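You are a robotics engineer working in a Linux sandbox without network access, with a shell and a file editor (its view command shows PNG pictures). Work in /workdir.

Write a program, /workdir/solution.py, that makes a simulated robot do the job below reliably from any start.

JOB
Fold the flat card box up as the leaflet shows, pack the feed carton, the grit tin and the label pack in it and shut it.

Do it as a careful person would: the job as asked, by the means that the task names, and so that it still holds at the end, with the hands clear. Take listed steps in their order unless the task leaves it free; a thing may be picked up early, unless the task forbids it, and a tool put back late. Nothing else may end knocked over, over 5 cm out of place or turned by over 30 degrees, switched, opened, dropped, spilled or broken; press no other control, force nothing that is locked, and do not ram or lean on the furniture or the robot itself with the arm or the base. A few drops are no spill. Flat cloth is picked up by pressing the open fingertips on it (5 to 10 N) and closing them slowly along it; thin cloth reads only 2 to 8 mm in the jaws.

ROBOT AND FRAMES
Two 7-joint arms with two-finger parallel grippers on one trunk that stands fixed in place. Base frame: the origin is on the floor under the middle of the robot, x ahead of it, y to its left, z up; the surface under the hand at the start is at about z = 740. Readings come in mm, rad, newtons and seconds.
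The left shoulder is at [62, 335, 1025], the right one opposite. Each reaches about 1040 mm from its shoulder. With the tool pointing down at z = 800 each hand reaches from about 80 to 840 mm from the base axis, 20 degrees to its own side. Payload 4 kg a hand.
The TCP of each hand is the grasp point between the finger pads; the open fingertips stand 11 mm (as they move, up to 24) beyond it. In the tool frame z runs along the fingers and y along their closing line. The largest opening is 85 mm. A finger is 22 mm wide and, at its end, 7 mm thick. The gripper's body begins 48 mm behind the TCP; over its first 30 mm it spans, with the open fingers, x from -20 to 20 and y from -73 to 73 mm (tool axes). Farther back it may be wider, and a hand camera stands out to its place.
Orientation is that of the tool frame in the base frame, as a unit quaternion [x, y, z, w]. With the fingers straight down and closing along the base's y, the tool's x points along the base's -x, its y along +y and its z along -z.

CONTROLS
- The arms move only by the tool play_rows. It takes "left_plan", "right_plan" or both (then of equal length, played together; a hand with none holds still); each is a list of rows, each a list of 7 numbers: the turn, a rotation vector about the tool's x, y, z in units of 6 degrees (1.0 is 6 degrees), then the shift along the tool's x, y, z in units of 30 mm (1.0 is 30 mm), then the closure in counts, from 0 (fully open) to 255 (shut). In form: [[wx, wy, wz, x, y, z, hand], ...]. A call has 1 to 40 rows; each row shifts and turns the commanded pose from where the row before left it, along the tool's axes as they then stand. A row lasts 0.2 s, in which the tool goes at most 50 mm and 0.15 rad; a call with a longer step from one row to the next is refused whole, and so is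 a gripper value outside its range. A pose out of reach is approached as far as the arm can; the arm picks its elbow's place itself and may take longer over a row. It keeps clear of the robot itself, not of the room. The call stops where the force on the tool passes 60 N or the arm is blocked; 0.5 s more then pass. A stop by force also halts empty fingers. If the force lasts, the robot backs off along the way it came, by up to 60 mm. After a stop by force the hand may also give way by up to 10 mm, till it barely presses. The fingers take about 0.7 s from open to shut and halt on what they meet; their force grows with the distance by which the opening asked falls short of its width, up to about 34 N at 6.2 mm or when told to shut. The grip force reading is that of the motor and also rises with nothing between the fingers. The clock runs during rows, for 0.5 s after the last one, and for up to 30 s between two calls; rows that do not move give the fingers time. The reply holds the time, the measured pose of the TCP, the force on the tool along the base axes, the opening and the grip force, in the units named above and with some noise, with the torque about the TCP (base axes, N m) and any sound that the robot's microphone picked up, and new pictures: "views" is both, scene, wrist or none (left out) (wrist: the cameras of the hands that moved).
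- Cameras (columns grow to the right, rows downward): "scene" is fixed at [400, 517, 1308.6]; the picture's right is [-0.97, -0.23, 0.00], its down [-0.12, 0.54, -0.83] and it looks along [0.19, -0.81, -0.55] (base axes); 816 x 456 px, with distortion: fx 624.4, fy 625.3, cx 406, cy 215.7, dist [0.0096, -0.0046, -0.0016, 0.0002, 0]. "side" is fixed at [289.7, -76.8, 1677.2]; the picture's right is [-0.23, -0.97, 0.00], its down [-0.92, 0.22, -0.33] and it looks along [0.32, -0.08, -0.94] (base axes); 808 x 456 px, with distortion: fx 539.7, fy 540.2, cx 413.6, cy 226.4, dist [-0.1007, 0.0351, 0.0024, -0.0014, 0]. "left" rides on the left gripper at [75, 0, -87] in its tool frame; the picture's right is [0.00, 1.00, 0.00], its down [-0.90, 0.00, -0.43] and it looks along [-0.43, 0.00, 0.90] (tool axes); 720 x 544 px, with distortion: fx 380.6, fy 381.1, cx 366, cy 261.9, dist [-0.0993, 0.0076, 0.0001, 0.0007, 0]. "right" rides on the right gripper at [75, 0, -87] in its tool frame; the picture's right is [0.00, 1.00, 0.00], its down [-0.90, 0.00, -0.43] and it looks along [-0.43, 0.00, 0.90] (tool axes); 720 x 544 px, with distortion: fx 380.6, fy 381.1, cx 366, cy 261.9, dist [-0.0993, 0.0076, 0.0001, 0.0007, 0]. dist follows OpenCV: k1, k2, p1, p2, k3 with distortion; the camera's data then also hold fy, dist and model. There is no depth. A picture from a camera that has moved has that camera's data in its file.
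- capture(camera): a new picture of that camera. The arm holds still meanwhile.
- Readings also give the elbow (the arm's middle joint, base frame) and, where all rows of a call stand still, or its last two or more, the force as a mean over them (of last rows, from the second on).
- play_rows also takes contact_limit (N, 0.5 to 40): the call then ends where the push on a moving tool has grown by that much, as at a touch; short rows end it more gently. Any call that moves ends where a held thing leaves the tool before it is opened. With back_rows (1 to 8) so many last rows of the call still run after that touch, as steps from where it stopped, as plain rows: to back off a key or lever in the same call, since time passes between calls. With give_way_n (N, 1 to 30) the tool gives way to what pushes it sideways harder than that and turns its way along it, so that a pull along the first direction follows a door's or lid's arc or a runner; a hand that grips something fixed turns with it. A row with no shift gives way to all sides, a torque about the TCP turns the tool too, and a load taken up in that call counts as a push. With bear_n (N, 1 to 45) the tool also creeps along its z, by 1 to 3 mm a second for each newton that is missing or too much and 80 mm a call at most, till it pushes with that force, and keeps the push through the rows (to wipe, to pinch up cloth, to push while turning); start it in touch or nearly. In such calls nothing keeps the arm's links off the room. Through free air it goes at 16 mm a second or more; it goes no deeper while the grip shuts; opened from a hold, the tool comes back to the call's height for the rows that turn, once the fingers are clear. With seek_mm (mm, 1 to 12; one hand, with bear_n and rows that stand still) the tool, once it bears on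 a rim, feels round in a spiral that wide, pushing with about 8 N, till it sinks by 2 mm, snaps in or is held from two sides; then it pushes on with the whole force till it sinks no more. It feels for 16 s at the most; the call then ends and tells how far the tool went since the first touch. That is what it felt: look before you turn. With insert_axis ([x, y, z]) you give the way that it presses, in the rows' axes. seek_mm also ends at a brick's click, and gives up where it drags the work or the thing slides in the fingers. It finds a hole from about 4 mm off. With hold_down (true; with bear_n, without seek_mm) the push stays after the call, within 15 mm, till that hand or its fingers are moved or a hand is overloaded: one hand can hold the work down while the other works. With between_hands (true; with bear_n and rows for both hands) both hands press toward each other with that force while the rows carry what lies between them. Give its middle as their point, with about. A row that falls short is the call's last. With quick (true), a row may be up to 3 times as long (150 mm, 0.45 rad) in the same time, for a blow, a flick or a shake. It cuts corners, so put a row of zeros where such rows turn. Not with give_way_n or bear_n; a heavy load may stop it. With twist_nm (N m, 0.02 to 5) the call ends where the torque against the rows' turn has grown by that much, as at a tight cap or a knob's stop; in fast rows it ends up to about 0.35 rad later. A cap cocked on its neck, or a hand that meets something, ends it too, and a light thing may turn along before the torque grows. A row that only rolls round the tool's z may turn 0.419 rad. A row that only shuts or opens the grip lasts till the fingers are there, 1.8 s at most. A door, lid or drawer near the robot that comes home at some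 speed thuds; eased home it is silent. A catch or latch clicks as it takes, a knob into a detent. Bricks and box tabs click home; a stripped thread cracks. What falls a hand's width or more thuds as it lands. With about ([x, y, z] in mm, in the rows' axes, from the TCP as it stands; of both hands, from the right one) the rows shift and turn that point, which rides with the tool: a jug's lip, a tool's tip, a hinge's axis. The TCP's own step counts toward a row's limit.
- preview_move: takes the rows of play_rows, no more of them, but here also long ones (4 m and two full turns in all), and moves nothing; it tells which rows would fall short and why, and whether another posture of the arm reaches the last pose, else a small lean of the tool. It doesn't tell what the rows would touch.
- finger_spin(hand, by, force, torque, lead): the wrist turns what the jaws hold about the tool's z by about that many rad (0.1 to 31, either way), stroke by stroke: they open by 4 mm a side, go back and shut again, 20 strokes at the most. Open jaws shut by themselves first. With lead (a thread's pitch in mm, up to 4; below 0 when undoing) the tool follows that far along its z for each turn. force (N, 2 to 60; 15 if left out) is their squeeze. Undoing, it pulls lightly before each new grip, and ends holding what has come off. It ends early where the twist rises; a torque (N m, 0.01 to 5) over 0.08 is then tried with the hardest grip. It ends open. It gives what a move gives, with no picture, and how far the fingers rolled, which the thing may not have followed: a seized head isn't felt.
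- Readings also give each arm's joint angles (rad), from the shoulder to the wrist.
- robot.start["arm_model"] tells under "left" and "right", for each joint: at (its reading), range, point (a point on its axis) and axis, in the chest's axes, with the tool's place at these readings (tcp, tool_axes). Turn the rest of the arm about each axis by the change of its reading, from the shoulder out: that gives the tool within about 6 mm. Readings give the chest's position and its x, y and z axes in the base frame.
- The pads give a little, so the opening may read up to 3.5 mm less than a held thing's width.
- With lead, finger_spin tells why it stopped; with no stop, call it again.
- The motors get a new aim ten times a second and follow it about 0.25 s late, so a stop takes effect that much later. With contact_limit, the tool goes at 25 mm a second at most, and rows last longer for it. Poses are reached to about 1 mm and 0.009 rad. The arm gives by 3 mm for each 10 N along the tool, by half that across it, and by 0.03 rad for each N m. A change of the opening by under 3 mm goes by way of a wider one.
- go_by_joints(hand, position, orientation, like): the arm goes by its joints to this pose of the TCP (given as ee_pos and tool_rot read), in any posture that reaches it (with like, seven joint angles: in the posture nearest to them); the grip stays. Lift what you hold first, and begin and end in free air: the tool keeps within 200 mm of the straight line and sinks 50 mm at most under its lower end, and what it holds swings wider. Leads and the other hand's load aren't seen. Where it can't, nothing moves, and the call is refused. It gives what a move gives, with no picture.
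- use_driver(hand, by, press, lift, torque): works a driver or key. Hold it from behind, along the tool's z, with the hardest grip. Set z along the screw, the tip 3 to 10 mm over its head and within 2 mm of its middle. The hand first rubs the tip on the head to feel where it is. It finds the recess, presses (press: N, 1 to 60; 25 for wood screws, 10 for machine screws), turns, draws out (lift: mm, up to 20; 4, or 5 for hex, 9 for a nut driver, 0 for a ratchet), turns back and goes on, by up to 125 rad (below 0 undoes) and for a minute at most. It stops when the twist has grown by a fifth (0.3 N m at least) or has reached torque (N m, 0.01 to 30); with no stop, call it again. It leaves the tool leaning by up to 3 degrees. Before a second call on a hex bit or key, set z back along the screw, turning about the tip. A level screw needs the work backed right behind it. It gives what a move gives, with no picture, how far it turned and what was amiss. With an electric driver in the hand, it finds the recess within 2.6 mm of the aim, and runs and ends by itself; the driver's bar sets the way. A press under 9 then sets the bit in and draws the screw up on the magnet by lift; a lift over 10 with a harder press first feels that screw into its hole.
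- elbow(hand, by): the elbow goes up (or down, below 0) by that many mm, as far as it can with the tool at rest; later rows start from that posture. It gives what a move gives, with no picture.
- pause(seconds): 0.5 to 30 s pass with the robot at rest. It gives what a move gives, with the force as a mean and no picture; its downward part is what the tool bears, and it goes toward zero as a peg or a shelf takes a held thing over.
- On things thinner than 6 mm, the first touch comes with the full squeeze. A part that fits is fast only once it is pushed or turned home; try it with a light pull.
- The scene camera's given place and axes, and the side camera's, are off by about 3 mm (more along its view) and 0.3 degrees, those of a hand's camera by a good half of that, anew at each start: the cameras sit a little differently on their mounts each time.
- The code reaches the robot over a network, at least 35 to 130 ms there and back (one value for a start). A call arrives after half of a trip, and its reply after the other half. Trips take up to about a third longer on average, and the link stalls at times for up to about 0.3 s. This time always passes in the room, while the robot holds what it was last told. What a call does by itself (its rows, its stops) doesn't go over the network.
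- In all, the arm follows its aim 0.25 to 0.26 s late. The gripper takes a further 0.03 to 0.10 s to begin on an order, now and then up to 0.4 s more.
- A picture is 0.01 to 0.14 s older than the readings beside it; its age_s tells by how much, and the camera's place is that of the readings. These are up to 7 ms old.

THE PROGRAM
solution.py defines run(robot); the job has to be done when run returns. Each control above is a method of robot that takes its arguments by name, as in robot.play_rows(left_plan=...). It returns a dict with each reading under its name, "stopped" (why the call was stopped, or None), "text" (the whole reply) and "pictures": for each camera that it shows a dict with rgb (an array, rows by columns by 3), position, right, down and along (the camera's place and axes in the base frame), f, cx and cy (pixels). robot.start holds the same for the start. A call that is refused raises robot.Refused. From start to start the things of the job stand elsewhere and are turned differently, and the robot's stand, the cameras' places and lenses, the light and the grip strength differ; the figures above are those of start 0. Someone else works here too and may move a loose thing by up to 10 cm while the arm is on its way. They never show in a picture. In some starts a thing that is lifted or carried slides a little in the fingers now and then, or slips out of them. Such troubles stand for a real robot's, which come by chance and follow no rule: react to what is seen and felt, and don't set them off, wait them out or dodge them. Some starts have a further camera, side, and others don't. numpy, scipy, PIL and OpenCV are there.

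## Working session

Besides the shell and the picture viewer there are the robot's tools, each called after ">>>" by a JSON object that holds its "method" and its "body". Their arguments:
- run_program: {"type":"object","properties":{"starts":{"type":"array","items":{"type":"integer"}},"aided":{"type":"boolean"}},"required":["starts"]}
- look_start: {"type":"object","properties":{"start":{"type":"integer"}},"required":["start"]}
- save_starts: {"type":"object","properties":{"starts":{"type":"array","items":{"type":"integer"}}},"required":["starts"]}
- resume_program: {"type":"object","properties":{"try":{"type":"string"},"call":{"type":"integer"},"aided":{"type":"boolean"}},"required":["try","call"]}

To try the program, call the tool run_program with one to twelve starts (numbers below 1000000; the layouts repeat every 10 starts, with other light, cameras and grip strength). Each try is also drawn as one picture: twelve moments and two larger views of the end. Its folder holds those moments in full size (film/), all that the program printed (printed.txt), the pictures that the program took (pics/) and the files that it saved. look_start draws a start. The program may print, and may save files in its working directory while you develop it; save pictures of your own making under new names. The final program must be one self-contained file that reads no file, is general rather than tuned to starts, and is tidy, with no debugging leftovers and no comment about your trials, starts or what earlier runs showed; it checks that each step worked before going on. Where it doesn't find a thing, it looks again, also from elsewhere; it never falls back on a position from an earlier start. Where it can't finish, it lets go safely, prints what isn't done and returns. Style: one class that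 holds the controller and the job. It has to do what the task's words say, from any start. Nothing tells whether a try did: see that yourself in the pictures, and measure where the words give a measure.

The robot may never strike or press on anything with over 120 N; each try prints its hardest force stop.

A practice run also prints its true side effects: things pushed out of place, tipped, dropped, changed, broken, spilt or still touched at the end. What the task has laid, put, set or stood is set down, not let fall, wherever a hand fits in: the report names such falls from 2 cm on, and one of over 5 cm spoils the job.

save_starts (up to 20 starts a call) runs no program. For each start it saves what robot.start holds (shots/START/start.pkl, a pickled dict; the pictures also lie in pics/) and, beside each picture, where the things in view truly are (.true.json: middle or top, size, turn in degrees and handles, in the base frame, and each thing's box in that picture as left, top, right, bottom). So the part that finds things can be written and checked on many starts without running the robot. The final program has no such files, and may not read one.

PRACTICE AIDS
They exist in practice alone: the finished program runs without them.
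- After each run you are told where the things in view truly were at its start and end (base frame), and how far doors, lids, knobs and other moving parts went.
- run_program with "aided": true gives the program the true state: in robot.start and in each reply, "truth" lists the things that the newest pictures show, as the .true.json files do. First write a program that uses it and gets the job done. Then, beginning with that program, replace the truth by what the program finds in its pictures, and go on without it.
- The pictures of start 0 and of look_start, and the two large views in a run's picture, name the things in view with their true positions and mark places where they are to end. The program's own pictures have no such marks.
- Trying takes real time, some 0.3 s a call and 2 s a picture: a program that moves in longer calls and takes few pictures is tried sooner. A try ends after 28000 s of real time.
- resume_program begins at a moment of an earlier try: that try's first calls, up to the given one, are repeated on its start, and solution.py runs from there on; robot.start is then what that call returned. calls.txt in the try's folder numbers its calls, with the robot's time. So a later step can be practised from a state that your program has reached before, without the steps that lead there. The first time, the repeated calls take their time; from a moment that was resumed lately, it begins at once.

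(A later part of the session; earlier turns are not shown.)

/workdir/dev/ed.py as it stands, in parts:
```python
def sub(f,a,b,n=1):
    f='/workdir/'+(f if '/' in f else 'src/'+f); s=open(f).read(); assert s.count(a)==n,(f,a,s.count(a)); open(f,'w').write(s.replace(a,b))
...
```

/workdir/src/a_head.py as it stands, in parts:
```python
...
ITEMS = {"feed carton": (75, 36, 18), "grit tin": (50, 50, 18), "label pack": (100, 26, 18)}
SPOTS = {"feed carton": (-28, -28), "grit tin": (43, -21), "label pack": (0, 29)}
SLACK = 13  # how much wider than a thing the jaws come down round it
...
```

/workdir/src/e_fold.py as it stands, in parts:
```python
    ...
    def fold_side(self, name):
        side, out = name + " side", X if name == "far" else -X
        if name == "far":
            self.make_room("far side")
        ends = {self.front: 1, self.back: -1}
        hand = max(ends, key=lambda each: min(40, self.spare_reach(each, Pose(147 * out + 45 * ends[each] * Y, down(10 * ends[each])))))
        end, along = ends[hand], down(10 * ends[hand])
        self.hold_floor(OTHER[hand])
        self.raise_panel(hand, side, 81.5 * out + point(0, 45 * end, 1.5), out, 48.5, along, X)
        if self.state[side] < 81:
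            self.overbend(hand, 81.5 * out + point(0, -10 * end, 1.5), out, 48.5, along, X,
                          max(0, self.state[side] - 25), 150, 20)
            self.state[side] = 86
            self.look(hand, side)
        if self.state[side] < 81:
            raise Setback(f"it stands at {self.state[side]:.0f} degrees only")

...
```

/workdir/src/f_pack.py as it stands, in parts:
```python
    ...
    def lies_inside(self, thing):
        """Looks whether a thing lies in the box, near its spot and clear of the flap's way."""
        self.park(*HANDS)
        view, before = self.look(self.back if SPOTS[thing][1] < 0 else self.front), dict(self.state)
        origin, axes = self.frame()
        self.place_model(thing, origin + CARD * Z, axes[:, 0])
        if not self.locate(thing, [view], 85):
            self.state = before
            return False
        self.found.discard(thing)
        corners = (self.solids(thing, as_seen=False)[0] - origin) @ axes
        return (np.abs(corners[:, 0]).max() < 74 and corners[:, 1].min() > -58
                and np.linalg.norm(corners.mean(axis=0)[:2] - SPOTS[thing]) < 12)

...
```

```bash
cd /workdir; grep -n -B12 -A3 "haven't got" runs/055_start23/log.txt | cut -c1-220 | head -40;  grep -n -B12 -A3 "haven't got" runs/055_start29/log.txt | cut -c1-220 | head -40; grep -n -B6 -A3 "catches" runs/055_start20/log.txt | cut -c1-220
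```

```text
326-281 locate grit tin True q1.00 [634.6  -2.4   0.   -0.5] ([635.0, -4.0, 749.0], 9.0, 0) [ 142.1 -117.5    0. ]
327-281 locate label pack True q1.00 [ 796.7 -158.7    0.   -87.5] ([797.0, -161.0, 749.0], 92.0, 0) [253.8  78.1   0. ]
328-282   travel r tip[-69.6 251.3 193.7] d[-1.6  1.3 -1.3] F[-0.   0.1  0.4] g0.2
329-283 look r () True q1.00 [ 530.7 -155.5  196.3]  err -0.8 -1.8 yaw 0.3 fw=90/90 wt=85/79 iw=95/100 fl=60/59 ns=90/89 nfe=90/90 nbe=93/93 nw=93/92 fs=90/89 ffe=90/90 fbe=93/93 fw=92/90
330-283 locate grit tin False q-1.00 [ 530.7 -155.5    3.    16.3] ([635.0, -4.0, 749.0], 9.0, 0) [0. 0. 3.]
331-283 grasp Grasp(hand='right', spin=15, pitch=0, roll=0)
332-284   travel r tip[ 142.7 -117.1   82.8] d[-0.   0.6  1.3] F[-0.6 -0.7 -0.6] g63.3
333-285 locate grit tin True q1.00 [633.5  -1.9   0.   -0.8] ([635.0, -4.0, 749.0], 9.0, 0) [ 141.8 -118.5    0. ]
334-286   pick_up r tip[ 142.7 -118.7   30.5] d[ 0.8 -0.1  1. ] F[-0.7 -0.  -0.8] g63.3
335-287   pick_up r tip[ 142.3 -117.5    3.2] d[0.4 1.  1.7] F[ 0.2  0.5 -0.7] g63.3
336-288   pick_up r tip[ 143.  -118.4    2.3] d[1.1 0.2 0.8] F[ 0.2  0.1 -0.2] g53.9
337-289   pick_up r tip[ 142.9 -118.4    0.4] d[1.  0.1 0.8] F[-0.7  0.6  1.1] g43.1
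338:289 RETREAT <run_path>.Setback: the jaws haven't got it
339-290   retreat l tip[ -77.8 -178.6  220. ] d[ 0.1 -0.1 -0.6] F[ 0.3  0.4 -0.4] g0.1
340-291   travel l tip[ -69.2 -169.1  195.6] d[-1.2  1.   0.6] F[ 0.1 -0.5  0.4] g0.1
341-292   retreat r tip[ 144.4 -119.    31.3] d[ 1.5 -0.7  0.9] F[ 0.3  0.5 -0.4] g53.5
--
407-348 locate label pack False q0.48 [ 662.2 -194.1    0.   -98.5] ([660.0, -195.0, 753.0], 80.0, 90) [114.5  74.4   0. ]
408-349   travel r tip[-65.2 250.5 194.9] d[ 2.8  0.5 -0.1] F[-1.2  1.  -1.1] g0.0
409-350   travel l tip[  54.1 -353.7  270.5] d[ 0.1  0.1 -0.5] F[-0.4 -0.2  0.1] g0.1
410-351 locate label pack True q0.71 [ 664.7 -179.6    0.  -100. ] ([660.0, -195.0, 753.0], 80.0, 90) [120.9  61.2   0. ]
411-351 grasp Grasp(hand='right', spin=180, pitch=0, roll=-12)
412-352   travel l tip[ -67.9 -170.6  195.8] d[ 0.1 -0.7  0.8] F[ 0.7  0.2 -0.3] g0.1
413-353   travel r tip[136.6  68.1  83.4] d[ 0.9 -0.6 -1.9] F[-0.6 -0.5 -0.1] g38.8
414-354 locate label pack False q0.48 [ 664.7 -179.6    0.  -100. ] ([660.0, -195.0, 753.0], 80.0, 90) [120.9  61.2   0. ]
415-355   pick_up r tip[127.9  65.1  32. ] d[ 1.8  1.3 -2.4] F[ 0.3 -0.   0. ] g38.8
416-356   pick_up r tip[123.9  62.    5.1] d[ 3.   0.8 -1.9] F[-0.8 -0.2  1.6] g38.8
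417-357   pick_up r tip[123.9  62.    5.3] d[ 3.   0.8 -0.8] F[ 0.3 -0.7 -0.2] g29.9
418-358   pick_up r tip[123.8  61.9   4.9] d[ 3.   0.8 -0.6] F[-0.3 -0.2  0.8] g19.3
419:358 RETREAT <run_path>.Setback: the jaws haven't got it
420-359   retreat l tip[ -77.2 -180.4  222.4] d[ 0.3 -0.7 -0.7] F[ 0.5 -0.3 -0.5] g0.1
421-360   travel l tip[ -68.2 -170.5  193.6] d[-0.1 -0.6 -1.4] F[0.1 1.  0.2] g0.1
422-361   retreat r tip[130.8  65.8  33.1] d[ 1.5  1.1 -1. ] F[0.1 0.8 0.2] g28.7
--
434-372   travel r tip[-67.8 248.3 194.6] d[ 0.2 -1.8 -0.3] F[-0.3  0.   0.5] g0.1
435-373   travel l tip[  56.4 -353.4  271.1] d[2.1 0.4 0.1] F[ 1.6 -0.1 -0.3] g0.1
436-374 locate label pack True q1.00 [ 668.3 -197.5    0.   -98.9] ([666.0, -197.0, 753.0], 80.0, 90) [119.5  79.4   0. ]
437-374 grasp Grasp(hand='right', spin=180, pitch=0, roll=-4)
438-375   travel l tip[ -67.4 -168.2  195.2] d[0.5 1.8 0.2] F[0.8 0.9 0.9] g0.1
439-376   travel r tip[126.1  81.5  83. ] d[ 1.5 -0.3 -0.2] F[-0.1  0.7 -0.3] g38.9
278-238 locate feed carton False q-1.00 [695.7  65.4   0.  -29.7] ([580.0, 12.0, 761.0], 167.0, 90) [ 142.1 -122.1    0. ]
279-239   travel l tip[ -68.1 -169.8  194.9] d[-0.1  0.1 -0.1] F[ 0.7 -0.2 -0.4] g0.0
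280-240   travel r tip[ 66.4 295.5 271.2] d[-1.2 -0.8  0.2] F[ 1.  -0.3  0.4] g0.1
281-241 locate feed carton True q0.64 [580.1  23.4   0.  -11.4] ([580.0, 12.0, 761.0], 167.0, 90) [ 37. -58.   0.]
282-241 grasp Grasp(hand='left', spin=0, pitch=0, roll=0)
283-242   travel r tip[-68.4 248.6 195.5] d[-0.4 -1.4  0.5] F[-0.7  0.1 -0.3] g0.1
284-243   travel l tip[ 37.4 -55.9  79. ] d[ 0.4  2.1 -2.5] F[ 0.2 -0.5  0.1] g48.4
285-244 locate feed carton False q0.46 [580.1  23.4   0.  -11.4] ([580.0, 12.0, 761.0], 167.0, 90) [ 37. -58.   0.]
286-245   pick_up l tip[ 39.8 -56.8  30.8] d[2.8 1.2 1.3] F[ 0.   0.7 -0.2] g48.4
287-246   pick_up l tip[ 38.7 -58.9   3.1] d[ 1.7 -0.9  1.6] F[-1.6 -0.4  3.3] g48.4
288-247   pick_up l tip[ 39.1 -56.9   3. ] d[2.1 1.  1.5] F[-0.2  0.7  3.4] g40.0
289-248   pick_up l tip[ 39.3 -58.5   3. ] d[ 2.2 -0.5  2.6] F[-0.2 -1.2  4.8] g29.6
290:248 RETREAT <run_path>.Setback: the jaws haven't got it
291-249   retreat r tip[-78.4 258.1 221.3] d[-0.1  0.5 -1.3] F[ 0.1  0.2 -0.7] g0.1
292-250   travel r tip[-68.6 249.1 194.4] d[-0.6 -0.8 -0.6] F[ 0.5 -0.  -0.2] g0.1
293-251   retreat l tip[ 41.1 -57.9  31.7] d[ 2.   0.6 -1.1] F[ 0.  -0.3 -0.5] g39.7
--
314-269 locate feed carton False q-1.00 [580.1  23.4   0.  -11.4] ([582.0, 16.0, 761.0], 169.0, 90) [ 36.4 -58.    0. ]
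315-270   travel l tip[ -66.9 -167.8  192.4] d[ 1.   2.3 -2.6] F[-0.3 -0.1 -0.9] g0.0
316-271   travel r tip[ 66.9 298.  272.5] d[-1.3  1.8  1.5] F[0.8 0.3 0.2] g0.1
317-272 locate feed carton True q0.61 [581.   27.8   0.  -11. ] ([582.0, 16.0, 761.0], 169.0, 90) [ 36.5 -62.5   0. ]
318-272 grasp Grasp(hand='left', spin=0, pitch=0, roll=0)
319-273   travel r tip[-66.7 251.8 196.1] d[1.3 1.8 1.1] F[0.3 1.2 0.7] g0.1
320-274   travel l tip[ 40.  -62.   79.8] d[ 3.5  0.5 -1.7] F[-0.4  0.4 -0.6] g48.7
321-275 locate feed carton False q0.48 [581.   27.8   0.  -11. ] ([582.0, 16.0, 761.0], 169.0, 90) [ 36.5 -62.5   0. ]
322-276   pick_up l tip[ 39.3 -62.2  29.2] d[ 2.8  0.2 -0.3] F[-0.3 -0.3 -0.3] g48.7
323-277   pick_up l tip[ 39.5 -62.1   3.1] d[3.  0.3 1.6] F[-1.  -1.1  4.1] g48.7
324-278   pick_up l tip[ 39.4 -61.    3.1] d[2.8 1.4 1.6] F[-0.2  1.1  3.6] g40.2
325-279   pick_up l tip[ 39.4 -61.9   2.9] d[2.9 0.6 2.5] F[-0.4  0.7  5.2] g28.8
326:279 RETREAT <run_path>.Setback: the jaws haven't got it
327-280   retreat r tip[-77.  260.9 221.7] d[-0.2  0.7 -1.6] F[-0.  -0.6 -0.2] g0.1
328-281   travel r tip[-67.2 250.  191.7] d[ 0.9 -0.  -3.3] F[-0.  -0.7 -0.4] g0.1
329-282   retreat l tip[ 41.3 -63.4  33. ] d[ 1.9 -1.5  0.1] F[0.5 0.3 0. ] g39.6
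--
350-300 locate feed carton False q-1.00 [581.   27.8   0.  -11. ] ([583.0, 20.0, 761.0], 168.0, 90) [ 36.  -59.8   0. ]
351-301   travel l tip[ -67.6 -170.7  192.2] d[ 0.5 -0.5 -2.7] F[-0.3 -0.  -0.2] g0.1
352-302   travel r tip[ 68.3 300.  271.4] d[0.7 1.1 0.4] F[ 0.1 -0.5 -0.2] g0.1
353-303 locate feed carton True q0.62 [581.8  31.8   0.  -11.3] ([583.0, 20.0, 761.0], 168.0, 90) [ 36.  -63.9   0. ]
354-303 grasp Grasp(hand='left', spin=0, pitch=0, roll=0)
355-304   travel r tip[-70.3 250.8 194.8] d[-2.4  0.8 -0.2] F[-1.  -0.4  0.3] g0.1
78-70 look r () True q0.96 [ 508.  -280.   383.7]  err 0.5 -1.3 yaw -0.3 ns=84/85 fs=84/83
79-71   travel r tip[-121.3  -68.4   65.4] d[-0.3  0.1 -1.3] F[-0.3  0.1  0.2] g65.9 oF[-1.8 -0.1 34.7]
80-72   fold_ear r tip[-115.7  -66.9   12.4] d[-0.2  1.6 -1.6] F[0.4 0.6 0.3] g65.9 oF[-1.4 -0.6 34.8]
81-73    ! stopped in row 13 (right hand): the force on the tool changed by as much as was asked; the commanded pose now lies on the row's line, as far along as the tool g
82-73   fold_ear r tip[-73.4 -62.8  16.3] d[-0.9 -4.1 -1.8] F[ 0.2 -1.1 -0.2] g53.8 oF[-0.7  1.1  2.5]
83-74   fold_ear r tip[-117.6  -68.3   13.9] d[-2.1  0.1 -0.1] F[-0.3 -0.7  0.7] g66.0 oF[0.8 0.8 2.8]
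84:74 RETREAT <run_path>.Setback: it catches on the wall
85-75   retreat r tip[-121.4  -69.    43.4] d[-0.7 -0.6 -0.3] F[-1.   0.2  0.3] g76.1
86-76   travel r tip[ -69.4 -169.1  196.2] d[-1.5  0.8  1.2] F[ 0.6 -0.4 -0.1] g0.0
87-77   retreat l tip[ 1.3 68.  26.1] d[ 0.1 -0.3 -0.9] F[-0.6  0.1 -0.5] g0.0
```

```bash
cd /workdir; sed -n 300,375p runs/055_start23/log.txt | cut -c1-200 | grep -v "travel\|retreat"; echo; grep -n -B14 -A22 "haven't got" runs/055_start29/log.txt | cut -c1-200 | grep -i "tin\|pick_up\|RETREAT" | tail -32
```

```text
261 look r () True q1.00 [ 531.1 -155.2  196.3]  err -0.3 -2.0 yaw 0.3 fw=90/90 wt=85/79 iw=95/100 fl=59/59 ns=90/89 nfe=90/90 nbe=93/93 nw=93/92 fs=90/89 ffe=90/90 fbe=93/93 fw=92/90
261 locate feed carton True q0.95 [ 496.6 -134.6    3.    17.4] ([498.0, -139.0, 752.0], 16.0, 0) [-27.3 -29.5   3. ]
261 end [ 531.1 -155.2  196.3]  err -0.3 -2.0 yaw 0.3 fw=90/90 wt=85/79 iw=95/100 fl=59/59 ns=90/89 nfe=90/90 nbe=93/93 nw=93/92 fs=90/89 ffe=90/90 fbe=93/93 fw=92/90
261 ===== packing the grit tin 575s
262 look r () True q1.00 [ 531.2 -155.2  196.3]  err -0.2 -2.0 yaw 0.3 fw=90/90 wt=85/79 iw=95/100 fl=59/59 ns=90/89 nfe=90/90 nbe=93/93 nw=93/92 fs=90/89 ffe=90/90 fbe=93/93 fw=92/90
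262 locate grit tin False q-1.00 [ 531.2 -155.2    3.    16.3] ([650.0, 24.0, 749.0], 1.0, 0) [0. 0. 3.]
262 grasp Grasp(hand='left', spin=15, pitch=0, roll=0)
264 locate grit tin True q1.00 [649.6  25.1   0.   -0.5] ([650.0, 24.0, 749.0], 1.0, 0) [ 164.3 -139.7    0. ]
265   pick_up l tip[ 164.9 -137.9   30.9] d[0.6 1.8 1.4] F[0.2 0.2 1.1] g63.2
266   pick_up l tip[ 165.  -138.2    2.7] d[0.7 1.5 1.2] F[ 0.6 -0.2  0.1] g63.2
267   pick_up l tip[ 164.9 -138.3    2.2] d[0.6 1.4 0.7] F[-0.5 -0.  -1.3] g54.0
268   pick_up l tip[ 165.8 -138.8    0.6] d[1.5 0.9 1. ] F[-0.  -0.9 -0.1] g49.2
268 ARMED grit tin 4 12
270   set_down l tip[129.1 -98.8  61.5] d[ 1.3 -0.2  0. ] F[-0.1  0.8 -0.6] g42.5
271         truth  fl[0.2 2.  0.8] y-0 t0 fe[-27.3 -24.9  11.8] y-0 t0 gr[ 142.1 -115.9    8.8] y-7 t0 la[253.4  80.4   8.8] y76 t0
272         truth  fl[0.2 2.  0.8] y-0 t0 fe[-27.3 -24.9  11.8] y-0 t0 gr[ 142.1 -115.9    8.8] y-7 t0 la[253.4  80.4   8.8] y76 t0
272 RETREAT <run_path>.Setback: INDUCED: the held thing left the tool
281 locate grit tin True q1.00 [634.6  -2.4   0.   -0.5] ([635.0, -4.0, 749.0], 9.0, 0) [ 142.1 -117.5    0. ]
281 locate label pack True q1.00 [ 796.7 -158.7    0.   -87.5] ([797.0, -161.0, 749.0], 92.0, 0) [253.8  78.1   0. ]
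283 look r () True q1.00 [ 530.7 -155.5  196.3]  err -0.8 -1.8 yaw 0.3 fw=90/90 wt=85/79 iw=95/100 fl=60/59 ns=90/89 nfe=90/90 nbe=93/93 nw=93/92 fs=90/89 ffe=90/90 fbe=93/93 fw=92/90
283 locate grit tin False q-1.00 [ 530.7 -155.5    3.    16.3] ([635.0, -4.0, 749.0], 9.0, 0) [0. 0. 3.]
283 grasp Grasp(hand='right', spin=15, pitch=0, roll=0)
285 locate grit tin True q1.00 [633.5  -1.9   0.   -0.8] ([635.0, -4.0, 749.0], 9.0, 0) [ 141.8 -118.5    0. ]
286   pick_up r tip[ 142.7 -118.7   30.5] d[ 0.8 -0.1  1. ] F[-0.7 -0.  -0.8] g63.3
287   pick_up r tip[ 142.3 -117.5    3.2] d[0.4 1.  1.7] F[ 0.2  0.5 -0.7] g63.3
288   pick_up r tip[ 143.  -118.4    2.3] d[1.1 0.2 0.8] F[ 0.2  0.1 -0.2] g53.9
289   pick_up r tip[ 142.9 -118.4    0.4] d[1.  0.1 0.8] F[-0.7  0.6  1.1] g43.1
289 RETREAT <run_path>.Setback: the jaws haven't got it
298 locate grit tin True q1.00 [702.1 -31.3   0.   -0.8] ([703.0, -33.0, 749.0], 7.0, 0) [199.4 -70.9   0. ]
298 locate label pack True q1.00 [ 796.5 -158.9    0.   -87.6] ([797.0, -161.0, 749.0], 92.0, 0) [254.1  78.1   0. ]
300 look r () True q1.00 [ 531.2 -155.4  196.3]  err -0.3 -1.8 yaw 0.3 fw=90/90 wt=85/79 iw=95/100 fl=59/59 ns=90/89 nfe=90/90 nbe=93/93 nw=93/92 fs=90/89 ffe=90/90 fbe=93/93 fw=92/90
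300 locate grit tin False q-1.00 [ 531.2 -155.4    3.    16.3] ([703.0, -33.0, 749.0], 7.0, 0) [0. 0. 3.]
300 grasp Grasp(hand='right', spin=15, pitch=5, roll=0)
302 locate grit tin True q1.00 [701.3 -30.8   0.   -0.7] ([703.0, -33.0, 749.0], 7.0, 0) [198.2 -71.6   0. ]
303   pick_up r tip[194.6 -73.8  29.2] d[-1.2 -2.  -1.2] F[0.8 0.1 1. ] g61.9
304   pick_up r tip[197.1 -73.8   1.7] d[-1.1 -2.1 -0.8] F[0.4 0.  0. ] g61.9
305   pick_up r tip[197.6 -73.1   2.9] d[-0.7 -1.5  0.4] F[-0.8 -0.5 -0.3] g53.9
306   pick_up r tip[197.9 -73.1   1.1] d[-0.6 -1.6  0.5] F[0.1 0.8 2.8] g48.7
307   set_down r tip[148.8 -51.4  62.2] d[-2.9 -0.4 -0.2] F[ 0.1  0.1 -0.5] g48.7
308         truth  fl[0.3 1.8 0.8] y-0 t0 fe[-27.2 -25.   11.8] y-0 t0 gr[150.3 -51.1  69.8] y-10 t0 la[253.5  80.2   8.8] y76 t0
309   set_down r tip[40.4 -4.5 67.2] d[-2.7 -1.5  1.8] F[ 0.1 -0.8 -1.1] g48.7
310         truth  fl[0.3 1.8 0.8] y-0 t0 fe[-27.2 -25.   11.8] y-0 t0 gr[41.9 -4.8 74.8] y-8 t0 la[253.5  80.2   8.8] y76 t0
311 inhand [ 0.8 -2.   0. ]
312   set_down r tip[39.8 -1.9 30.9] d[-2.4 -0.9 -0.5] F[0.2 0.1 0. ] g48.7
313         truth  fl[0.3 1.8 0.8] y-0 t0 fe[-27.2 -25.   11.8] y-0 t0 gr[41.  -1.9 38.8] y-8 t0 la[253.5  80.2   8.8] y76 t0
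314    ! stopped in row 1 (right hand): the force on the tool changed by as much as was asked; the commanded pose now lies on the row's line, as far along as the tool go
314   set_down r tip[39.2 -2.2  4.1] d[-3.  -1.3  6.7] F[-1.   0.   0.3] g48.7
315         truth  fl[0.3 1.8 0.8] y-0 t0 fe[-27.2 -25.   11.8] y-0 t0 gr[41.  -1.9 11.8] y-8 t0 la[253.5  80.2   8.8] y76 t0
316   set_down r tip[37.4 -1.7 32.7] d[0.7 0.6 0.2] F[-0.2 -0.4  0.2] g59.7
317         truth  fl[0.3 1.8 1.8] y-0 t0 fe[-27.  -26.   11.8] y-0 t0 gr[41.3 -2.9 11.8] y-8 t0 la[253.5  80.2   8.8] y76 t0
319   push_to_spot r tip[44.4 15.9  9.8] d[ 1.4 -0.1 -0.2] F[-1.   0.1  0.1] g0.0
320   push_to_spot r tip[45.3 43.3 68.9] d[ 2.3  1.2 -1.1] F[ 0.4 -0.2  0. ] g0.0
322 look r () True q1.00 [ 530.8 -155.3  196.3]  err -0.7 -2.0 yaw 0.3 fw=90/90 wt=85/79 iw=95/100 fl=60/59 ns=90/89 nfe=90/90 nbe=93/93 nw=93/92 fs=90/89 ffe=90/90 fbe=93/93 fw=92/90
322 locate grit tin True q1.00 [ 563.4 -122.2    3.    16.3] ([565.0, -125.0, 752.0], 8.0, 0) [ 40.7 -22.5   3. ]

383-326   retreat l tip[ -78.5 -177.1  221. ] d[0.3 0.6 0.9] F[ 0.3  0.3 -0.1] g0.0
391-334 locate grit tin True q1.00 [646.9 -37.5   0.   -0.3] ([646.0, -38.0, 749.0], -89.0, 0) [112.8  -6.2   0. ]
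395-336 locate grit tin False q-1.00 [533.4 -20.7   3.  -11.4] ([646.0, -38.0, 749.0], -89.0, 0) [0. 0. 3.]
398-338 locate grit tin True q1.00 [646.2 -37.6   0.    0.1] ([646.0, -38.0, 749.0], -89.0, 0) [114.   -5.7   0. ]
399-339   pick_up r tip[114.   -7.6  30.8] d[ 0.  -1.8  1.3] F[-0.2  0.   0.6] g63.1
400-340   pick_up r tip[114.8  -6.    1. ] d[ 0.8 -0.3 -0.5] F[ 0.5 -0.3 -1. ] g63.1
401-341   pick_up r tip[114.7  -5.    1.7] d[0.7 0.8 0.2] F[-0.5 -0.7  0. ] g53.7
402-342   pick_up r tip[114.7  -5.1   0. ] d[0.7 0.7 0.4] F[-0.4  0.7  1.2] g43.2
403:342 RETREAT <run_path>.Setback: the jaws haven't got it
404-343   retreat l tip[ -73.9 -178.9  221. ] d[ 0.9  0.1 -1.2] F[-0.3  0.4 -0.2] g0.0
406-345   retreat r tip[114.5  -3.3  31.7] d[-0.1  1.9  1.7] F[-0.8 -0.4  0.1] g53.0
412-351 locate grit tin True q1.00 [689.2  42.    0.    0. ] ([689.0, 42.0, 749.0], -90.0, 0) [140.3 -92.3   0. ]
416-353 locate grit tin False q-1.00 [533.5 -20.6   3.  -11.4] ([689.0, 42.0, 749.0], -90.0, 0) [0. 0. 3.]
419-355 locate grit tin True q1.00 [687.8  42.2   0.    0.2] ([689.0, 42.0, 749.0], -90.0, 0) [138.8 -92.1   0. ]
420-356   pick_up l tip[140.  -88.8  27.8] d[ 1.2  3.2 -1.7] F[ 0.3 -0.8 -0.4] g62.1
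421-357   pick_up l tip[140.4 -89.4   0.4] d[ 1.6  2.6 -1.1] F[-0.3  0.9  1.5] g62.4
422-358   pick_up l tip[140.5 -90.3   0.3] d[ 1.7  1.8 -1.2] F[ 1.4 -0.5  1. ] g54.4
423-359   pick_up l tip[140.9 -90.2  -0.6] d[ 2.   1.9 -0.2] F[-0.7 -0.1  2.7] g49.3
482-408   pick_up r tip[ 60.5 110.9  32.7] d[ 2.3 -1.4 -2.3] F[-0.1 -0.6 -0.1] g38.7
483-409   pick_up r tip[ 55.3 102.3   9.6] d[ 3.1 -1.7  0.7] F[ 0.8 -0.2  2.1] g38.7
484-410   pick_up r tip[ 54.  102.9   9.1] d[ 1.9 -1.2  0.9] F[0.  1.1 2.6] g30.4
485-411   pick_up r tip[ 54.3 101.    8.3] d[ 2.2 -2.9  0.6] F[0.4 0.2 3.1] g19.1
486:411 RETREAT <run_path>.Setback: the jaws haven't got it
487-412   retreat l tip[ -79.8 -178.3  225.1] d[-0.3 -0.5  0.7] F[0.2 0.1 0.1] g0.0
489-414   retreat r tip[ 63.1 108.   37. ] d[ 2.5 -1.9  0.8] F[-1.  -0.6 -1.1] g29.1
509-431   pick_up r tip[ 56.7 112.8  32.5] d[ 1.2  0.7 -2.5] F[0.1 0.7 0.6] g38.9
510-432   pick_up r tip[ 51.7 105.3   9.8] d[2.3 1.3 0.9] F[1.2 1.4 4. ] g39.2
511-433   pick_up r tip[ 51.1 104.7   9.1] d[1.6 0.8 0.8] F[-0.6  2.1  5.9] g31.0
512-434   pick_up r tip[ 50.5 102.7   8.6] d[ 1.1 -1.1  1. ] F[0.5 0.4 3.9] g19.9
513:434 RETREAT <run_path>.Setback: the jaws haven't got it
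514-435   retreat l tip[ -81.6 -178.5  221.7] d[-2.1  1.6 -0.2] F[-0.5  0.4 -0.3] g0.0
516-437   retreat r tip[ 57.  111.   35.9] d[ 0.1 -0.4 -0.6] F[-0.   0.3  0.6] g29.4
```

```bash
cd /workdir; cp -r src keep/src_055; python3 - <<'E'
exec(open('dev/ed.py').read())
sub('e_fold.py','if self.state[side] < 81:','if self.state[side] < 79:',2)
sub('f_pack.py','max() < 74 and','max() < 75.5 and')
sub('a_head.py','"grit tin": (43, -21)','"grit tin": (42, -21)')
E
time python3 dev/mock.py 0 3 6 9 2>&1 | tail -30; ls runs/055_start24 | grep -v state_; python3 build.py
```

```text
   packing the label pack {'right': [268.0, 679.0]}
   raising the lid {'right': [268.0, 369.0]}
   shutting the lid {'right': [268.0, 419.0]}
The box is folded, packed and shut.
   calls 217 t 543
layout 3
      place far side [ 530. -154.  198.] 0.2
      feed carton Grasp(hand='left', spin=0, pitch=0, roll=0) [ 259.1 -217.6    1.5]
   packing the feed carton {'left': [418.0, 735.0]}
      grit tin Grasp(hand='left', spin=15, pitch=0, roll=0) [ 169.2 -132.6    1.5]
   packing the grit tin {'left': [418.0, 726.0]}
      label pack Grasp(hand='right', spin=180, pitch=0, roll=16) [252.6  87.7   7. ]
   shutting the lid {'right': [502.0, 742.0]}
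The box is folded, packed and shut.
   calls 215 t 540
layout 6
      place far side [530.  56. 192.] 0.2
   folding the far back ear {'right': [424.0, 743.0]}
      feed carton Grasp(hand='left', spin=0, pitch=0, roll=8) [287.6 -86.4   5. ]
      grit tin Grasp(hand='right', spin=15, pitch=20, roll=0) [249.3 181.4   5.3]
      label pack Grasp(hand='right', spin=0, pitch=0, roll=0) [138.8 323.1   1.5]
The box is folded, packed and shut.
   calls 210 t 524
layout 9
      place front wall [530. -28. 168.] 0.2
      feed carton Grasp(hand='left', spin=0, pitch=0, roll=0) [ 144.5 -126.8    1.5]
      grit tin Grasp(hand='right', spin=345, pitch=0, roll=0) [130.4 -18.    1.5]
      label pack Grasp(hand='right', spin=0, pitch=0, roll=0) [199.8 111.7   1.5]
The box is folded, packed and shut.
   calls 210 t 521
calls.txt
film
film.png
log.txt
pics
printed.txt
relief.png
solution.py
1384 lines
real	0m20.451s
user	0m19.251s
sys	0m1.421s
```

>>> {"method": "run_program", "body": {"starts": [30,31,32,33,34,35,36,37,38,39,21]}}

```text
start 30: the program ran to its end; ended at 734 s after 333 calls; force stops 0; side effects: none; picture: runs/056_start30/film.png
truly, at the start (base frame, mm): flat card box middle [523.0, -253.0, 741.0], turned -3.0 degrees; feed carton middle [643.0, 53.0, 749.0], turned 148.0 degrees; flat card box inside top [523.0, -251.0, 743.0], turned -3.0 degrees; grit tin middle [704.0, -104.0, 749.0], turned -10.0 degrees; label pack middle [714.0, -265.0, 749.0], turned -71.0 degrees; flat card box inner wall middle [516.0, -404.0, 741.0], turned to 0.0 degrees (shut 90.0, open 0.0); flat card box wall top middle [517.0, -377.0, 741.0], turned to -0.0 degrees (shut 90.0, open 0.0); flat card box right front ear middle [624.0, -355.0,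 741.0], turned to -0.0 degrees (shut 90.0, open 0.0); flat card box front wall middle [518.0, -349.0, 741.0], turned to -0.0 degrees (shut 90.0, open 0.0); flat card box left front ear middle [412.0, -345.0, 741.0], turned to -0.0 degrees (shut 90.0, open 0.0); flat card box right side middle [629.0, -258.0, 741.0], turned to -0.0 degrees (shut 90.0, open 0.0); flat card box left lid wing middle [437.0, -58.0, 741.0], turned to 0.0 degrees (shut 90.0, open 0.0); flat card box lid flap middle [536.0, 20.0, 741.0], turned to 0.0 degrees (shut 90.0, open 0.0); flat card box left side middle [417.0, -248.0, 741.0], turned to -0.0 degrees (shut 90.0, open 0.0); flat card box lid middle [532.0, -66.0, 741.0], turned to -0.0 degrees (shut 90.0, open 0.0); flat card box left back ear middle [422.0, -152.0, 741.0], turned to 0.0 degrees (shut 90.0, open 0.0)
truly, at the end (base frame, mm): flat card box middle [437.0, -192.0, 741.0], turned -11.0 degrees; feed carton middle [405.0, -211.0, 752.0], turned 169.0 degrees; flat card box inside top [438.0, -190.0, 743.0], turned -11.0 degrees; grit tin middle [478.0, -220.0, 752.0], turned -5.0 degrees; label pack middle [444.0, -160.0, 752.0], turned -11.0 degrees; flat card box wall top middle [424.0, -259.0, 791.0], turned to 78.0 degrees (shut 90.0, open 0.0); flat card box left front ear middle [372.0, -249.0, 766.0], turned to 89.6 degrees (shut 90.0, open 0.0); flat card box front wall middle [423.0, -262.0, 766.0], turned to 89.6 degrees (shut 90.0, open 0.0); flat card box lid flap middle [426.0, -251.0, 771.0], turned to 87.4 degrees (shut 90.0, open 0.0); flat card box inner wall middle [425.0, -255.0, 768.0], turned to 101.0 degrees (shut 90.0, open 0.0); flat card box right front ear middle [476.0, -269.0, 766.0], turned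 to 89.6 degrees (shut 90.0, open 0.0); flat card box left lid wing middle [363.0, -173.0, 772.0], turned to 92.6 degrees (shut 90.0, open 0.0); flat card box lid middle [439.0, -185.0, 791.0], turned to 92.2 degrees (shut 90.0, open 0.0); flat card box left side middle [357.0, -176.0, 766.0], turned to 89.3 degrees (shut 90.0, open 0.0); flat card box left back ear middle [397.0, -114.0, 766.0], turned to 89.4 degrees (shut 90.0, open 0.0); flat card box back wall middle [451.0, -120.0, 766.0], turned to 87.4 degrees (shut 90.0, open 0.0)
truly, parts that move: flat card box inner wall turns from 90 (shut) to 0 (open) degrees: 0 at the start, 0 to 144.2 on the way, 101 at the end; flat card box wall top turns from 90 (shut) to 0 (open) degrees: -0 at the start, -0 to 80.1 on the way, 78 at the end; flat card box right front ear turns from 90 (shut) to 0 (open) degrees: -0 at the start, -17.7 to 149 on the way, 89.6 at the end; flat card box front wall turns from 90 (shut) to 0 (open) degrees: -0 at the start, -0.2 to 90.5 on the way, 89.6 at the end; flat card box left front ear turns from 90 (shut) to 0 (open) degrees: -0 at the start, -19.9 to 149.4 on the way, 89.6 at the end; flat card box right side turns from 90 (shut) to 0 (open) degrees: -0 at the start, -0 to 142.4 on the way, 89.2 at the end; flat card box left lid wing turns from 90 (shut) to 0 (open) degrees: 0 at the start, 0 to 162.1 on the way, 92.6 at the end; flat card box lid flap turns from 90 (shut) to 0 (open) degrees: 0 at the start, 0 to 121 on the way, 87.4 at the end
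The box is folded, packed and shut.
calls 333 t 734.4 cpu 60 wall 1694

start 31: the program ran to its end; ended at 724 s after 317 calls; force stops 0; side effects: none; picture: runs/056_start31/film.png
truly, at the start (base frame, mm): flat card box middle [533.0, -49.0, 741.0], turned 9.0 degrees; feed carton middle [764.0, 108.0, 749.0], turned 61.0 degrees; flat card box inside top [533.0, -47.0, 743.0], turned 9.0 degrees; grit tin middle [709.0, 216.0, 749.0], turned 13.0 degrees; label pack middle [724.0, -26.0, 749.0], turned -91.0 degrees; flat card box left front ear middle [444.0, -162.0, 741.0], turned to -0.0 degrees (shut 90.0, open 0.0); flat card box left lid wing middle [409.0, 124.0, 741.0], turned to 0.0 degrees (shut 90.0, open 0.0); flat card box lid flap middle [490.0, 221.0, 741.0], turned to 0.0 degrees (shut 90.0, open 0.0); flat card box lid middle [504.0, 136.0, 741.0], turned to -0.0 degrees (shut 90.0, open 0.0); flat card box left side middle [428.0, -66.0, 741.0], turned to -0.0 degrees (shut 90.0, open 0.0); flat card box front wall middle [549.0, -144.0, 741.0], turned to -0.0 degrees (shut 90.0, open 0.0); flat card box wall top middle [553.0, -172.0, 741.0], turned to -0.0 degrees (shut 90.0, open 0.0); flat card box inner wall middle [557.0, -199.0, 741.0], turned to 0.0 degrees (shut 90.0, open 0.0); flat card box left back ear middle [413.0, 29.0, 741.0], turned to 0.0 degrees (shut 90.0, open 0.0); flat card box back wall middle [518.0, 46.0, 741.0], turned to -0.0 degrees (shut 90.0, open 0.0); flat card box right lid wing middle [597.0, 154.0, 741.0], turned to 0.0 degrees (shut 90.0, open 0.0)
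truly, at the end (base frame, mm): flat card box middle [521.0, -47.0, 741.0], turned 0.0 degrees; feed carton middle [493.0, -74.0, 752.0], turned 0.0 degrees; flat card box inside top [521.0, -46.0, 743.0], turned 0.0 degrees; grit tin middle [564.0, -75.0, 752.0], turned 9.0 degrees; label pack middle [520.0, -16.0, 752.0], turned 179.0 degrees; flat card box wall top middle [521.0, -116.0, 791.0], turned to 78.5 degrees (shut 90.0, open 0.0); flat card box left front ear middle [468.0, -115.0, 766.0], turned to 89.6 degrees (shut 90.0, open 0.0); flat card box front wall middle [521.0, -119.0, 766.0], turned to 89.5 degrees (shut 90.0, open 0.0); flat card box inner wall middle [521.0, -112.0, 768.0], turned to 100.5 degrees (shut 90.0, open 0.0); flat card box lid flap middle [521.0, -108.0, 770.0], turned to 87.5 degrees (shut 90.0, open 0.0); flat card box right front ear middle [573.0, -116.0, 766.0], turned to 89.6 degrees (shut 90.0, open 0.0); flat card box left lid wing middle [445.0, -43.0, 772.0], turned to 92.1 degrees (shut 90.0, open 0.0); flat card box lid middle [521.0, -41.0, 790.0], turned to 92.3 degrees (shut 90.0, open 0.0); flat card box left side middle [439.0, -47.0, 766.0], turned to 89.2 degrees (shut 90.0, open 0.0); flat card box left back ear middle [467.0, 21.0, 766.0], turned to 89.4 degrees (shut 90.0, open 0.0); flat card box back wall middle [522.0, 25.0, 766.0], turned to 88.0 degrees (shut 90.0, open 0.0)
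truly, parts that move: flat card box left front ear turns from 90 (shut) to 0 (open) degrees: -0 at the start, -20.7 to 149.9 on the way, 89.6 at the end; flat card box left lid wing turns from 90 (shut) to 0 (open) degrees: 0 at the start, 0 to 160.5 on the way, 92.1 at the end; flat card box lid flap turns from 90 (shut) to 0 (open) degrees: 0 at the start, 0 to 118.5 on the way, 87.5 at the end; flat card box lid turns from 90 (shut) to 0 (open) degrees: -0 at the start, -0.4 to 92.3 on the way, 92.3 at the end; flat card box left side turns from 90 (shut) to 0 (open) degrees: -0 at the start, -0 to 143.5 on the way, 89.2 at the end; flat card box front wall turns from 90 (shut) to 0 (open) degrees: -0 at the start, -0.2 to 90.6 on the way, 89.5 at the end; flat card box wall top turns from 90 (shut) to 0 (open) degrees: -0 at the start, -0 to 80.5 on the way, 78.5 at the end; flat card box inner wall turns from 90 (shut) to 0 (open) degrees: 0 at the start, 0 to 147.6 on the way, 100.5 at the end
Setback in packing the label pack: it doesn't lie at its spot
  at call 246
Setback in packing the label pack: the fingers came down on something
  at call 255
The box is folded, packed and shut.
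calls 317 t 724.2 cpu 54 wall 1640

start 32: the program ran to its end; ended at 749 s after 339 calls; force stops 0; side effects: none; picture: runs/056_start32/film.png
truly, at the start (base frame, mm): flat card box middle [658.0, -100.0, 741.0], turned -178.0 degrees; feed carton middle [669.0, 166.0, 749.0], turned 99.0 degrees; flat card box inside top [658.0, -102.0, 743.0], turned -178.0 degrees; grit tin middle [774.0, 182.0, 749.0], turned 176.0 degrees; label pack middle [832.0, 28.0, 749.0], turned 89.0 degrees; flat card box right back ear middle [555.0, -199.0, 741.0], turned to 0.0 degrees (shut 90.0, open 0.0); flat card box right lid wing middle [568.0, -293.0, 741.0], turned to 0.0 degrees (shut 90.0, open 0.0); flat card box right side middle [551.0, -103.0, 741.0], turned to -0.0 degrees (shut 90.0, open 0.0); flat card box back wall middle [660.0, -196.0, 741.0], turned to -0.0 degrees (shut 90.0, open 0.0); flat card box lid middle [663.0, -287.0, 741.0], turned to 0.0 degrees (shut 90.0, open 0.0); flat card box lid flap middle [666.0, -374.0, 741.0], turned to 0.0 degrees (shut 90.0, open 0.0); flat card box right front ear middle [549.0, -6.0, 741.0], turned to -0.0 degrees (shut 90.0, open 0.0); flat card box inner wall middle [653.0, 51.0, 741.0], turned to 0.0 degrees (shut 90.0, open 0.0); flat card box wall top middle [654.0, 24.0, 741.0], turned to -0.0 degrees (shut 90.0, open 0.0); flat card box left lid wing middle [759.0, -287.0, 741.0], turned to 0.0 degrees (shut 90.0, open 0.0); flat card box left back ear middle [766.0, -193.0, 741.0], turned to 0.0 degrees (shut 90.0, open 0.0)
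truly, at the end (base frame, mm): flat card box middle [550.0, -64.0, 741.0], turned -162.0 degrees; feed carton middle [514.0, -48.0, 752.0], turned 18.0 degrees; flat card box inside top [550.0, -66.0, 743.0], turned -162.0 degrees; grit tin middle [586.0, -33.0, 752.0], turned -163.0 degrees; label pack middle [556.0, -94.0, 752.0], turned 17.0 degrees; flat card box wall top middle [529.0, 1.0, 791.0], turned to 78.6 degrees (shut 90.0, open 0.0); flat card box right front ear middle [479.0, -15.0, 766.0], turned to 89.6 degrees (shut 90.0, open 0.0); flat card box front wall middle [528.0, 4.0, 766.0], turned to 89.5 degrees (shut 90.0, open 0.0); flat card box inner wall middle [530.0, -3.0, 768.0], turned to 100.4 degrees (shut 90.0, open 0.0); flat card box lid flap middle [531.0, -7.0, 770.0], turned to 87.0 degrees (shut 90.0, open 0.0); flat card box left front ear middle [579.0, 17.0, 766.0], turned to 89.6 degrees (shut 90.0, open 0.0); flat card box right lid wing middle [478.0, -92.0, 772.0], turned to 92.3 degrees (shut 90.0, open 0.0); flat card box lid middle [552.0, -71.0, 790.0], turned to 92.7 degrees (shut 90.0, open 0.0); flat card box right side middle [472.0, -90.0, 766.0], turned to 89.3 degrees (shut 90.0, open 0.0); flat card box right back ear middle [519.0, -146.0, 766.0], turned to 89.9 degrees (shut 90.0, open 0.0); flat card box back wall middle [572.0, -134.0, 766.0], turned to 87.6 degrees (shut 90.0, open 0.0)
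truly, parts that move: flat card box right back ear turns from 90 (shut) to 0 (open) degrees: 0 at the start, -16.8 to 171.8 on the way, 89.9 at the end; flat card box right lid wing turns from 90 (shut) to 0 (open) degrees: 0 at the start, 0 to 161.7 on the way, 92.3 at the end; flat card box right side turns from 90 (shut) to 0 (open) degrees: -0 at the start, -0 to 142.1 on the way, 89.3 at the end; flat card box back wall turns from 90 (shut) to 0 (open) degrees: -0 at the start, -0.8 to 90.6 on the way, 87.6 at the end; flat card box lid turns from 90 (shut) to 0 (open) degrees: 0 at the start, -0.5 to 92.7 on the way, 92.7 at the end; flat card box lid flap turns from 90 (shut) to 0 (open) degrees: 0 at the start, 0 to 120.1 on the way, 87 at the end; flat card box right front ear turns from 90 (shut) to 0 (open) degrees: -0 at the start, -16.8 to 149.6 on the way, 89.6 at the end; flat card box inner wall turns from 90 (shut) to 0 (open) degrees: 0 at the start, 0 to 145.8 on the way, 100.4 at the end
Setback in packing the grit tin: the jaws haven't got it
  at call 260
The box is folded, packed and shut.
calls 339 t 748.6 cpu 52 wall 1694

start 33: the program ran to its end; ended at 702 s after 306 calls; force stops 0; side effects: none; picture: runs/056_start33/film.png
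truly, at the start (base frame, mm): flat card box middle [645.0, -249.0, 741.0], turned -176.0 degrees; feed carton middle [709.0, 132.0, 749.0], turned 33.0 degrees; flat card box inside top [645.0, -250.0, 743.0], turned -176.0 degrees; grit tin middle [650.0, 24.0, 749.0], turned 1.0 degrees; label pack middle [797.0, -161.0, 749.0], turned 92.0 degrees; flat card box right side middle [539.0, -255.0, 741.0], turned to -0.0 degrees (shut 90.0, open 0.0); flat card box right back ear middle [545.0, -351.0, 741.0], turned to 0.0 degrees (shut 90.0, open 0.0); flat card box right front ear middle [533.0, -158.0, 741.0], turned to -0.0 degrees (shut 90.0, open 0.0); flat card box right lid wing middle [562.0, -445.0, 741.0], turned to 0.0 degrees (shut 90.0, open 0.0); flat card box back wall middle [651.0, -345.0, 741.0], turned to -0.0 degrees (shut 90.0, open 0.0); flat card box lid middle [657.0, -436.0, 741.0], turned to 0.0 degrees (shut 90.0, open 0.0); flat card box front wall middle [639.0, -153.0, 741.0], turned to -0.0 degrees (shut 90.0, open 0.0); flat card box wall top middle [637.0, -125.0, 741.0], turned to -0.0 degrees (shut 90.0, open 0.0); flat card box inner wall middle [636.0, -97.0, 741.0], turned to 0.0 degrees (shut 90.0, open 0.0); red tray middle [540.0, 365.0, 760.0], turned -90.0 degrees
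truly, at the end (base frame, mm): flat card box middle [531.0, -152.0, 741.0], turned -162.0 degrees; feed carton middle [496.0, -135.0, 752.0], turned 18.0 degrees; flat card box inside top [532.0, -153.0, 743.0], turned -162.0 degrees; grit tin middle [565.0, -119.0, 752.0], turned 8.0 degrees; label pack middle [541.0, -183.0, 752.0], turned 17.0 degrees; flat card box wall top middle [510.0, -86.0, 791.0], turned to 78.6 degrees (shut 90.0, open 0.0); flat card box right front ear middle [460.0, -102.0, 766.0], turned to 89.6 degrees (shut 90.0, open 0.0); flat card box front wall middle [509.0, -83.0, 766.0], turned to 89.5 degrees (shut 90.0, open 0.0); flat card box inner wall middle [512.0, -90.0, 768.0], turned to 100.4 degrees (shut 90.0, open 0.0); flat card box lid flap middle [513.0, -94.0, 770.0], turned to 86.9 degrees (shut 90.0, open 0.0); flat card box left front ear middle [561.0, -70.0, 766.0], turned to 89.6 degrees (shut 90.0, open 0.0); flat card box right lid wing middle [459.0, -179.0, 772.0], turned to 89.7 degrees (shut 90.0, open 0.0); flat card box lid middle [533.0, -158.0, 790.0], turned to 92.8 degrees (shut 90.0, open 0.0); flat card box right side middle [453.0, -176.0, 766.0], turned to 89.3 degrees (shut 90.0, open 0.0); flat card box right back ear middle [500.0, -233.0, 766.0], turned to 89.6 degrees (shut 90.0, open 0.0); flat card box back wall middle [553.0, -221.0, 766.0], turned to 87.4 degrees (shut 90.0, open 0.0)
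truly, parts that move: flat card box right side turns from 90 (shut) to 0 (open) degrees: -0 at the start, -0 to 143.5 on the way, 89.3 at the end; flat card box right back ear turns from 90 (shut) to 0 (open) degrees: 0 at the start, -20.7 to 172 on the way, 89.6 at the end; flat card box right front ear turns from 90 (shut) to 0 (open) degrees: -0 at the start, -20.7 to 150.2 on the way, 89.6 at the end; flat card box right lid wing turns from 90 (shut) to 0 (open) degrees: 0 at the start, 0 to 156.9 on the way, 89.7 at the end; flat card box back wall turns from 90 (shut) to 0 (open) degrees: -0 at the start, -0.4 to 90.6 on the way, 87.4 at the end; flat card box lid turns from 90 (shut) to 0 (open) degrees: 0 at the start, -0.2 to 92.8 on the way, 92.8 at the end; flat card box front wall turns from 90 (shut) to 0 (open) degrees: -0 at the start, -0.2 to 90.6 on the way, 89.5 at the end; flat card box wall top turns from 90 (shut) to 0 (open) degrees: -0 at the start, -0.2 to 79.8 on the way, 78.6 at the end
The box is folded, packed and shut.
calls 306 t 702.3 cpu 58 wall 1627

start 34: the program ran to its end; ended at 660 s after 294 calls; force stops 0; side effects: none; picture: runs/056_start34/film.png
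truly, at the start (base frame, mm): flat card box middle [608.0, -63.0, 741.0], turned 13.0 degrees; feed carton middle [746.0, 172.0, 749.0], turned 88.0 degrees; flat card box inside top [608.0, -62.0, 743.0], turned 13.0 degrees; grit tin middle [782.0, -36.0, 749.0], turned -80.0 degrees; label pack middle [676.0, -314.0, 749.0], turned -167.0 degrees; flat card box lid flap middle [547.0, 203.0, 741.0], turned to 0.0 degrees (shut 90.0, open 0.0); flat card box lid middle [566.0, 119.0, 741.0], turned to -0.0 degrees (shut 90.0, open 0.0); flat card box left lid wing middle [473.0, 101.0, 741.0], turned to 0.0 degrees (shut 90.0, open 0.0); flat card box left front ear middle [527.0, -182.0, 741.0], turned to -0.0 degrees (shut 90.0, open 0.0); flat card box right lid wing middle [659.0, 144.0, 741.0], turned to 0.0 degrees (shut 90.0, open 0.0); flat card box back wall middle [587.0, 30.0, 741.0], turned to -0.0 degrees (shut 90.0, open 0.0); flat card box left back ear middle [484.0, 6.0, 741.0], turned to 0.0 degrees (shut 90.0, open 0.0); flat card box left side middle [505.0, -87.0, 741.0], turned to -0.0 degrees (shut 90.0, open 0.0); flat card box inner wall middle [643.0, -211.0, 741.0], turned to 0.0 degrees (shut 90.0, open 0.0); flat card box wall top middle [636.0, -184.0, 741.0], turned to -0.0 degrees (shut 90.0, open 0.0); flat card box front wall middle [630.0, -157.0, 741.0], turned to -0.0 degrees (shut 90.0, open 0.0)
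truly, at the end (base frame, mm): flat card box middle [533.0, -91.0, 741.0], turned -1.0 degrees; feed carton middle [505.0, -117.0, 752.0], turned 0.0 degrees; flat card box inside top [533.0, -89.0, 743.0], turned -1.0 degrees; grit tin middle [575.0, -109.0, 752.0], turned -100.0 degrees; label pack middle [534.0, -61.0, 752.0], turned 179.0 degrees; flat card box wall top middle [532.0, -160.0, 791.0], turned to 78.8 degrees (shut 90.0, open 0.0); flat card box left front ear middle [480.0, -159.0, 766.0], turned to 89.6 degrees (shut 90.0, open 0.0); flat card box front wall middle [532.0, -163.0, 766.0], turned to 89.5 degrees (shut 90.0, open 0.0); flat card box inner wall middle [532.0, -156.0, 768.0], turned to 100.2 degrees (shut 90.0, open 0.0); flat card box lid flap middle [532.0, -151.0, 769.0], turned to 86.5 degrees (shut 90.0, open 0.0); flat card box right front ear middle [585.0, -160.0, 766.0], turned to 89.6 degrees (shut 90.0, open 0.0); flat card box left lid wing middle [457.0, -86.0, 771.0], turned to 92.5 degrees (shut 90.0, open 0.0); flat card box lid middle [533.0, -84.0, 790.0], turned to 93.2 degrees (shut 90.0, open 0.0); flat card box left side middle [451.0, -90.0, 766.0], turned to 89.3 degrees (shut 90.0, open 0.0); flat card box left back ear middle [480.0, -22.0, 766.0], turned to 89.5 degrees (shut 90.0, open 0.0); flat card box back wall middle [534.0, -19.0, 766.0], turned to 87.5 degrees (shut 90.0, open 0.0)
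truly, parts that move: flat card box lid flap turns from 90 (shut) to 0 (open) degrees: 0 at the start, 0 to 119 on the way, 86.5 at the end; flat card box lid turns from 90 (shut) to 0 (open) degrees: -0 at the start, -0.1 to 93.2 on the way, 93.2 at the end; flat card box left lid wing turns from 90 (shut) to 0 (open) degrees: 0 at the start, 0 to 161.8 on the way, 92.5 at the end; flat card box left front ear turns from 90 (shut) to 0 (open) degrees: -0 at the start, -21.4 to 150.9 on the way, 89.6 at the end; flat card box right lid wing turns from 90 (shut) to 0 (open) degrees: 0 at the start, 0 to 159.9 on the way, 91.3 at the end; flat card box back wall turns from 90 (shut) to 0 (open) degrees: -0 at the start, -0.9 to 90.6 on the way, 87.5 at the end; flat card box left back ear turns from 90 (shut) to 0 (open) degrees: 0 at the start, -21.4 to 172 on the way, 89.5 at the end; flat card box left side turns from 90 (shut) to 0 (open) degrees: -0 at the start, -0 to 143.7 on the way, 89.3 at the end
The box is folded, packed and shut.
calls 294 t 659.6 cpu 50 wall 1532

start 35: the program ran to its end; ended at 678 s after 285 calls; force stops 0; side effects: none; picture: runs/056_start35/film.png
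truly, at the start (base frame, mm): flat card box middle [512.0, -74.0, 741.0], turned -18.0 degrees; feed carton middle [727.0, 192.0, 749.0], turned 67.0 degrees; flat card box inside top [513.0, -72.0, 743.0], turned -18.0 degrees; grit tin middle [739.0, 83.0, 749.0], turned -93.0 degrees; label pack middle [630.0, -259.0, 749.0], turned -81.0 degrees; flat card box left lid wing middle [482.0, 137.0, 741.0], turned to 0.0 degrees (shut 90.0, open 0.0); flat card box lid flap middle [599.0, 186.0, 741.0], turned to 0.0 degrees (shut 90.0, open 0.0); flat card box lid middle [571.0, 104.0, 741.0], turned to -0.0 degrees (shut 90.0, open 0.0); flat card box left back ear middle [442.0, 51.0, 741.0], turned to 0.0 degrees (shut 90.0, open 0.0); flat card box inner wall middle [464.0, -218.0, 741.0], turned to 0.0 degrees (shut 90.0, open 0.0); flat card box back wall middle [543.0, 18.0, 741.0], turned to -0.0 degrees (shut 90.0, open 0.0); flat card box right front ear middle [582.0, -200.0, 741.0], turned to -0.0 degrees (shut 90.0, open 0.0); flat card box wall top middle [473.0, -191.0, 741.0], turned to -0.0 degrees (shut 90.0, open 0.0); flat card box right lid wing middle [663.0, 77.0, 741.0], turned to 0.0 degrees (shut 90.0, open 0.0); flat card box front wall middle [482.0, -165.0, 741.0], turned to -0.0 degrees (shut 90.0, open 0.0); flat card box right back ear middle [643.0, -16.0, 741.0], turned to 0.0 degrees (shut 90.0, open 0.0)
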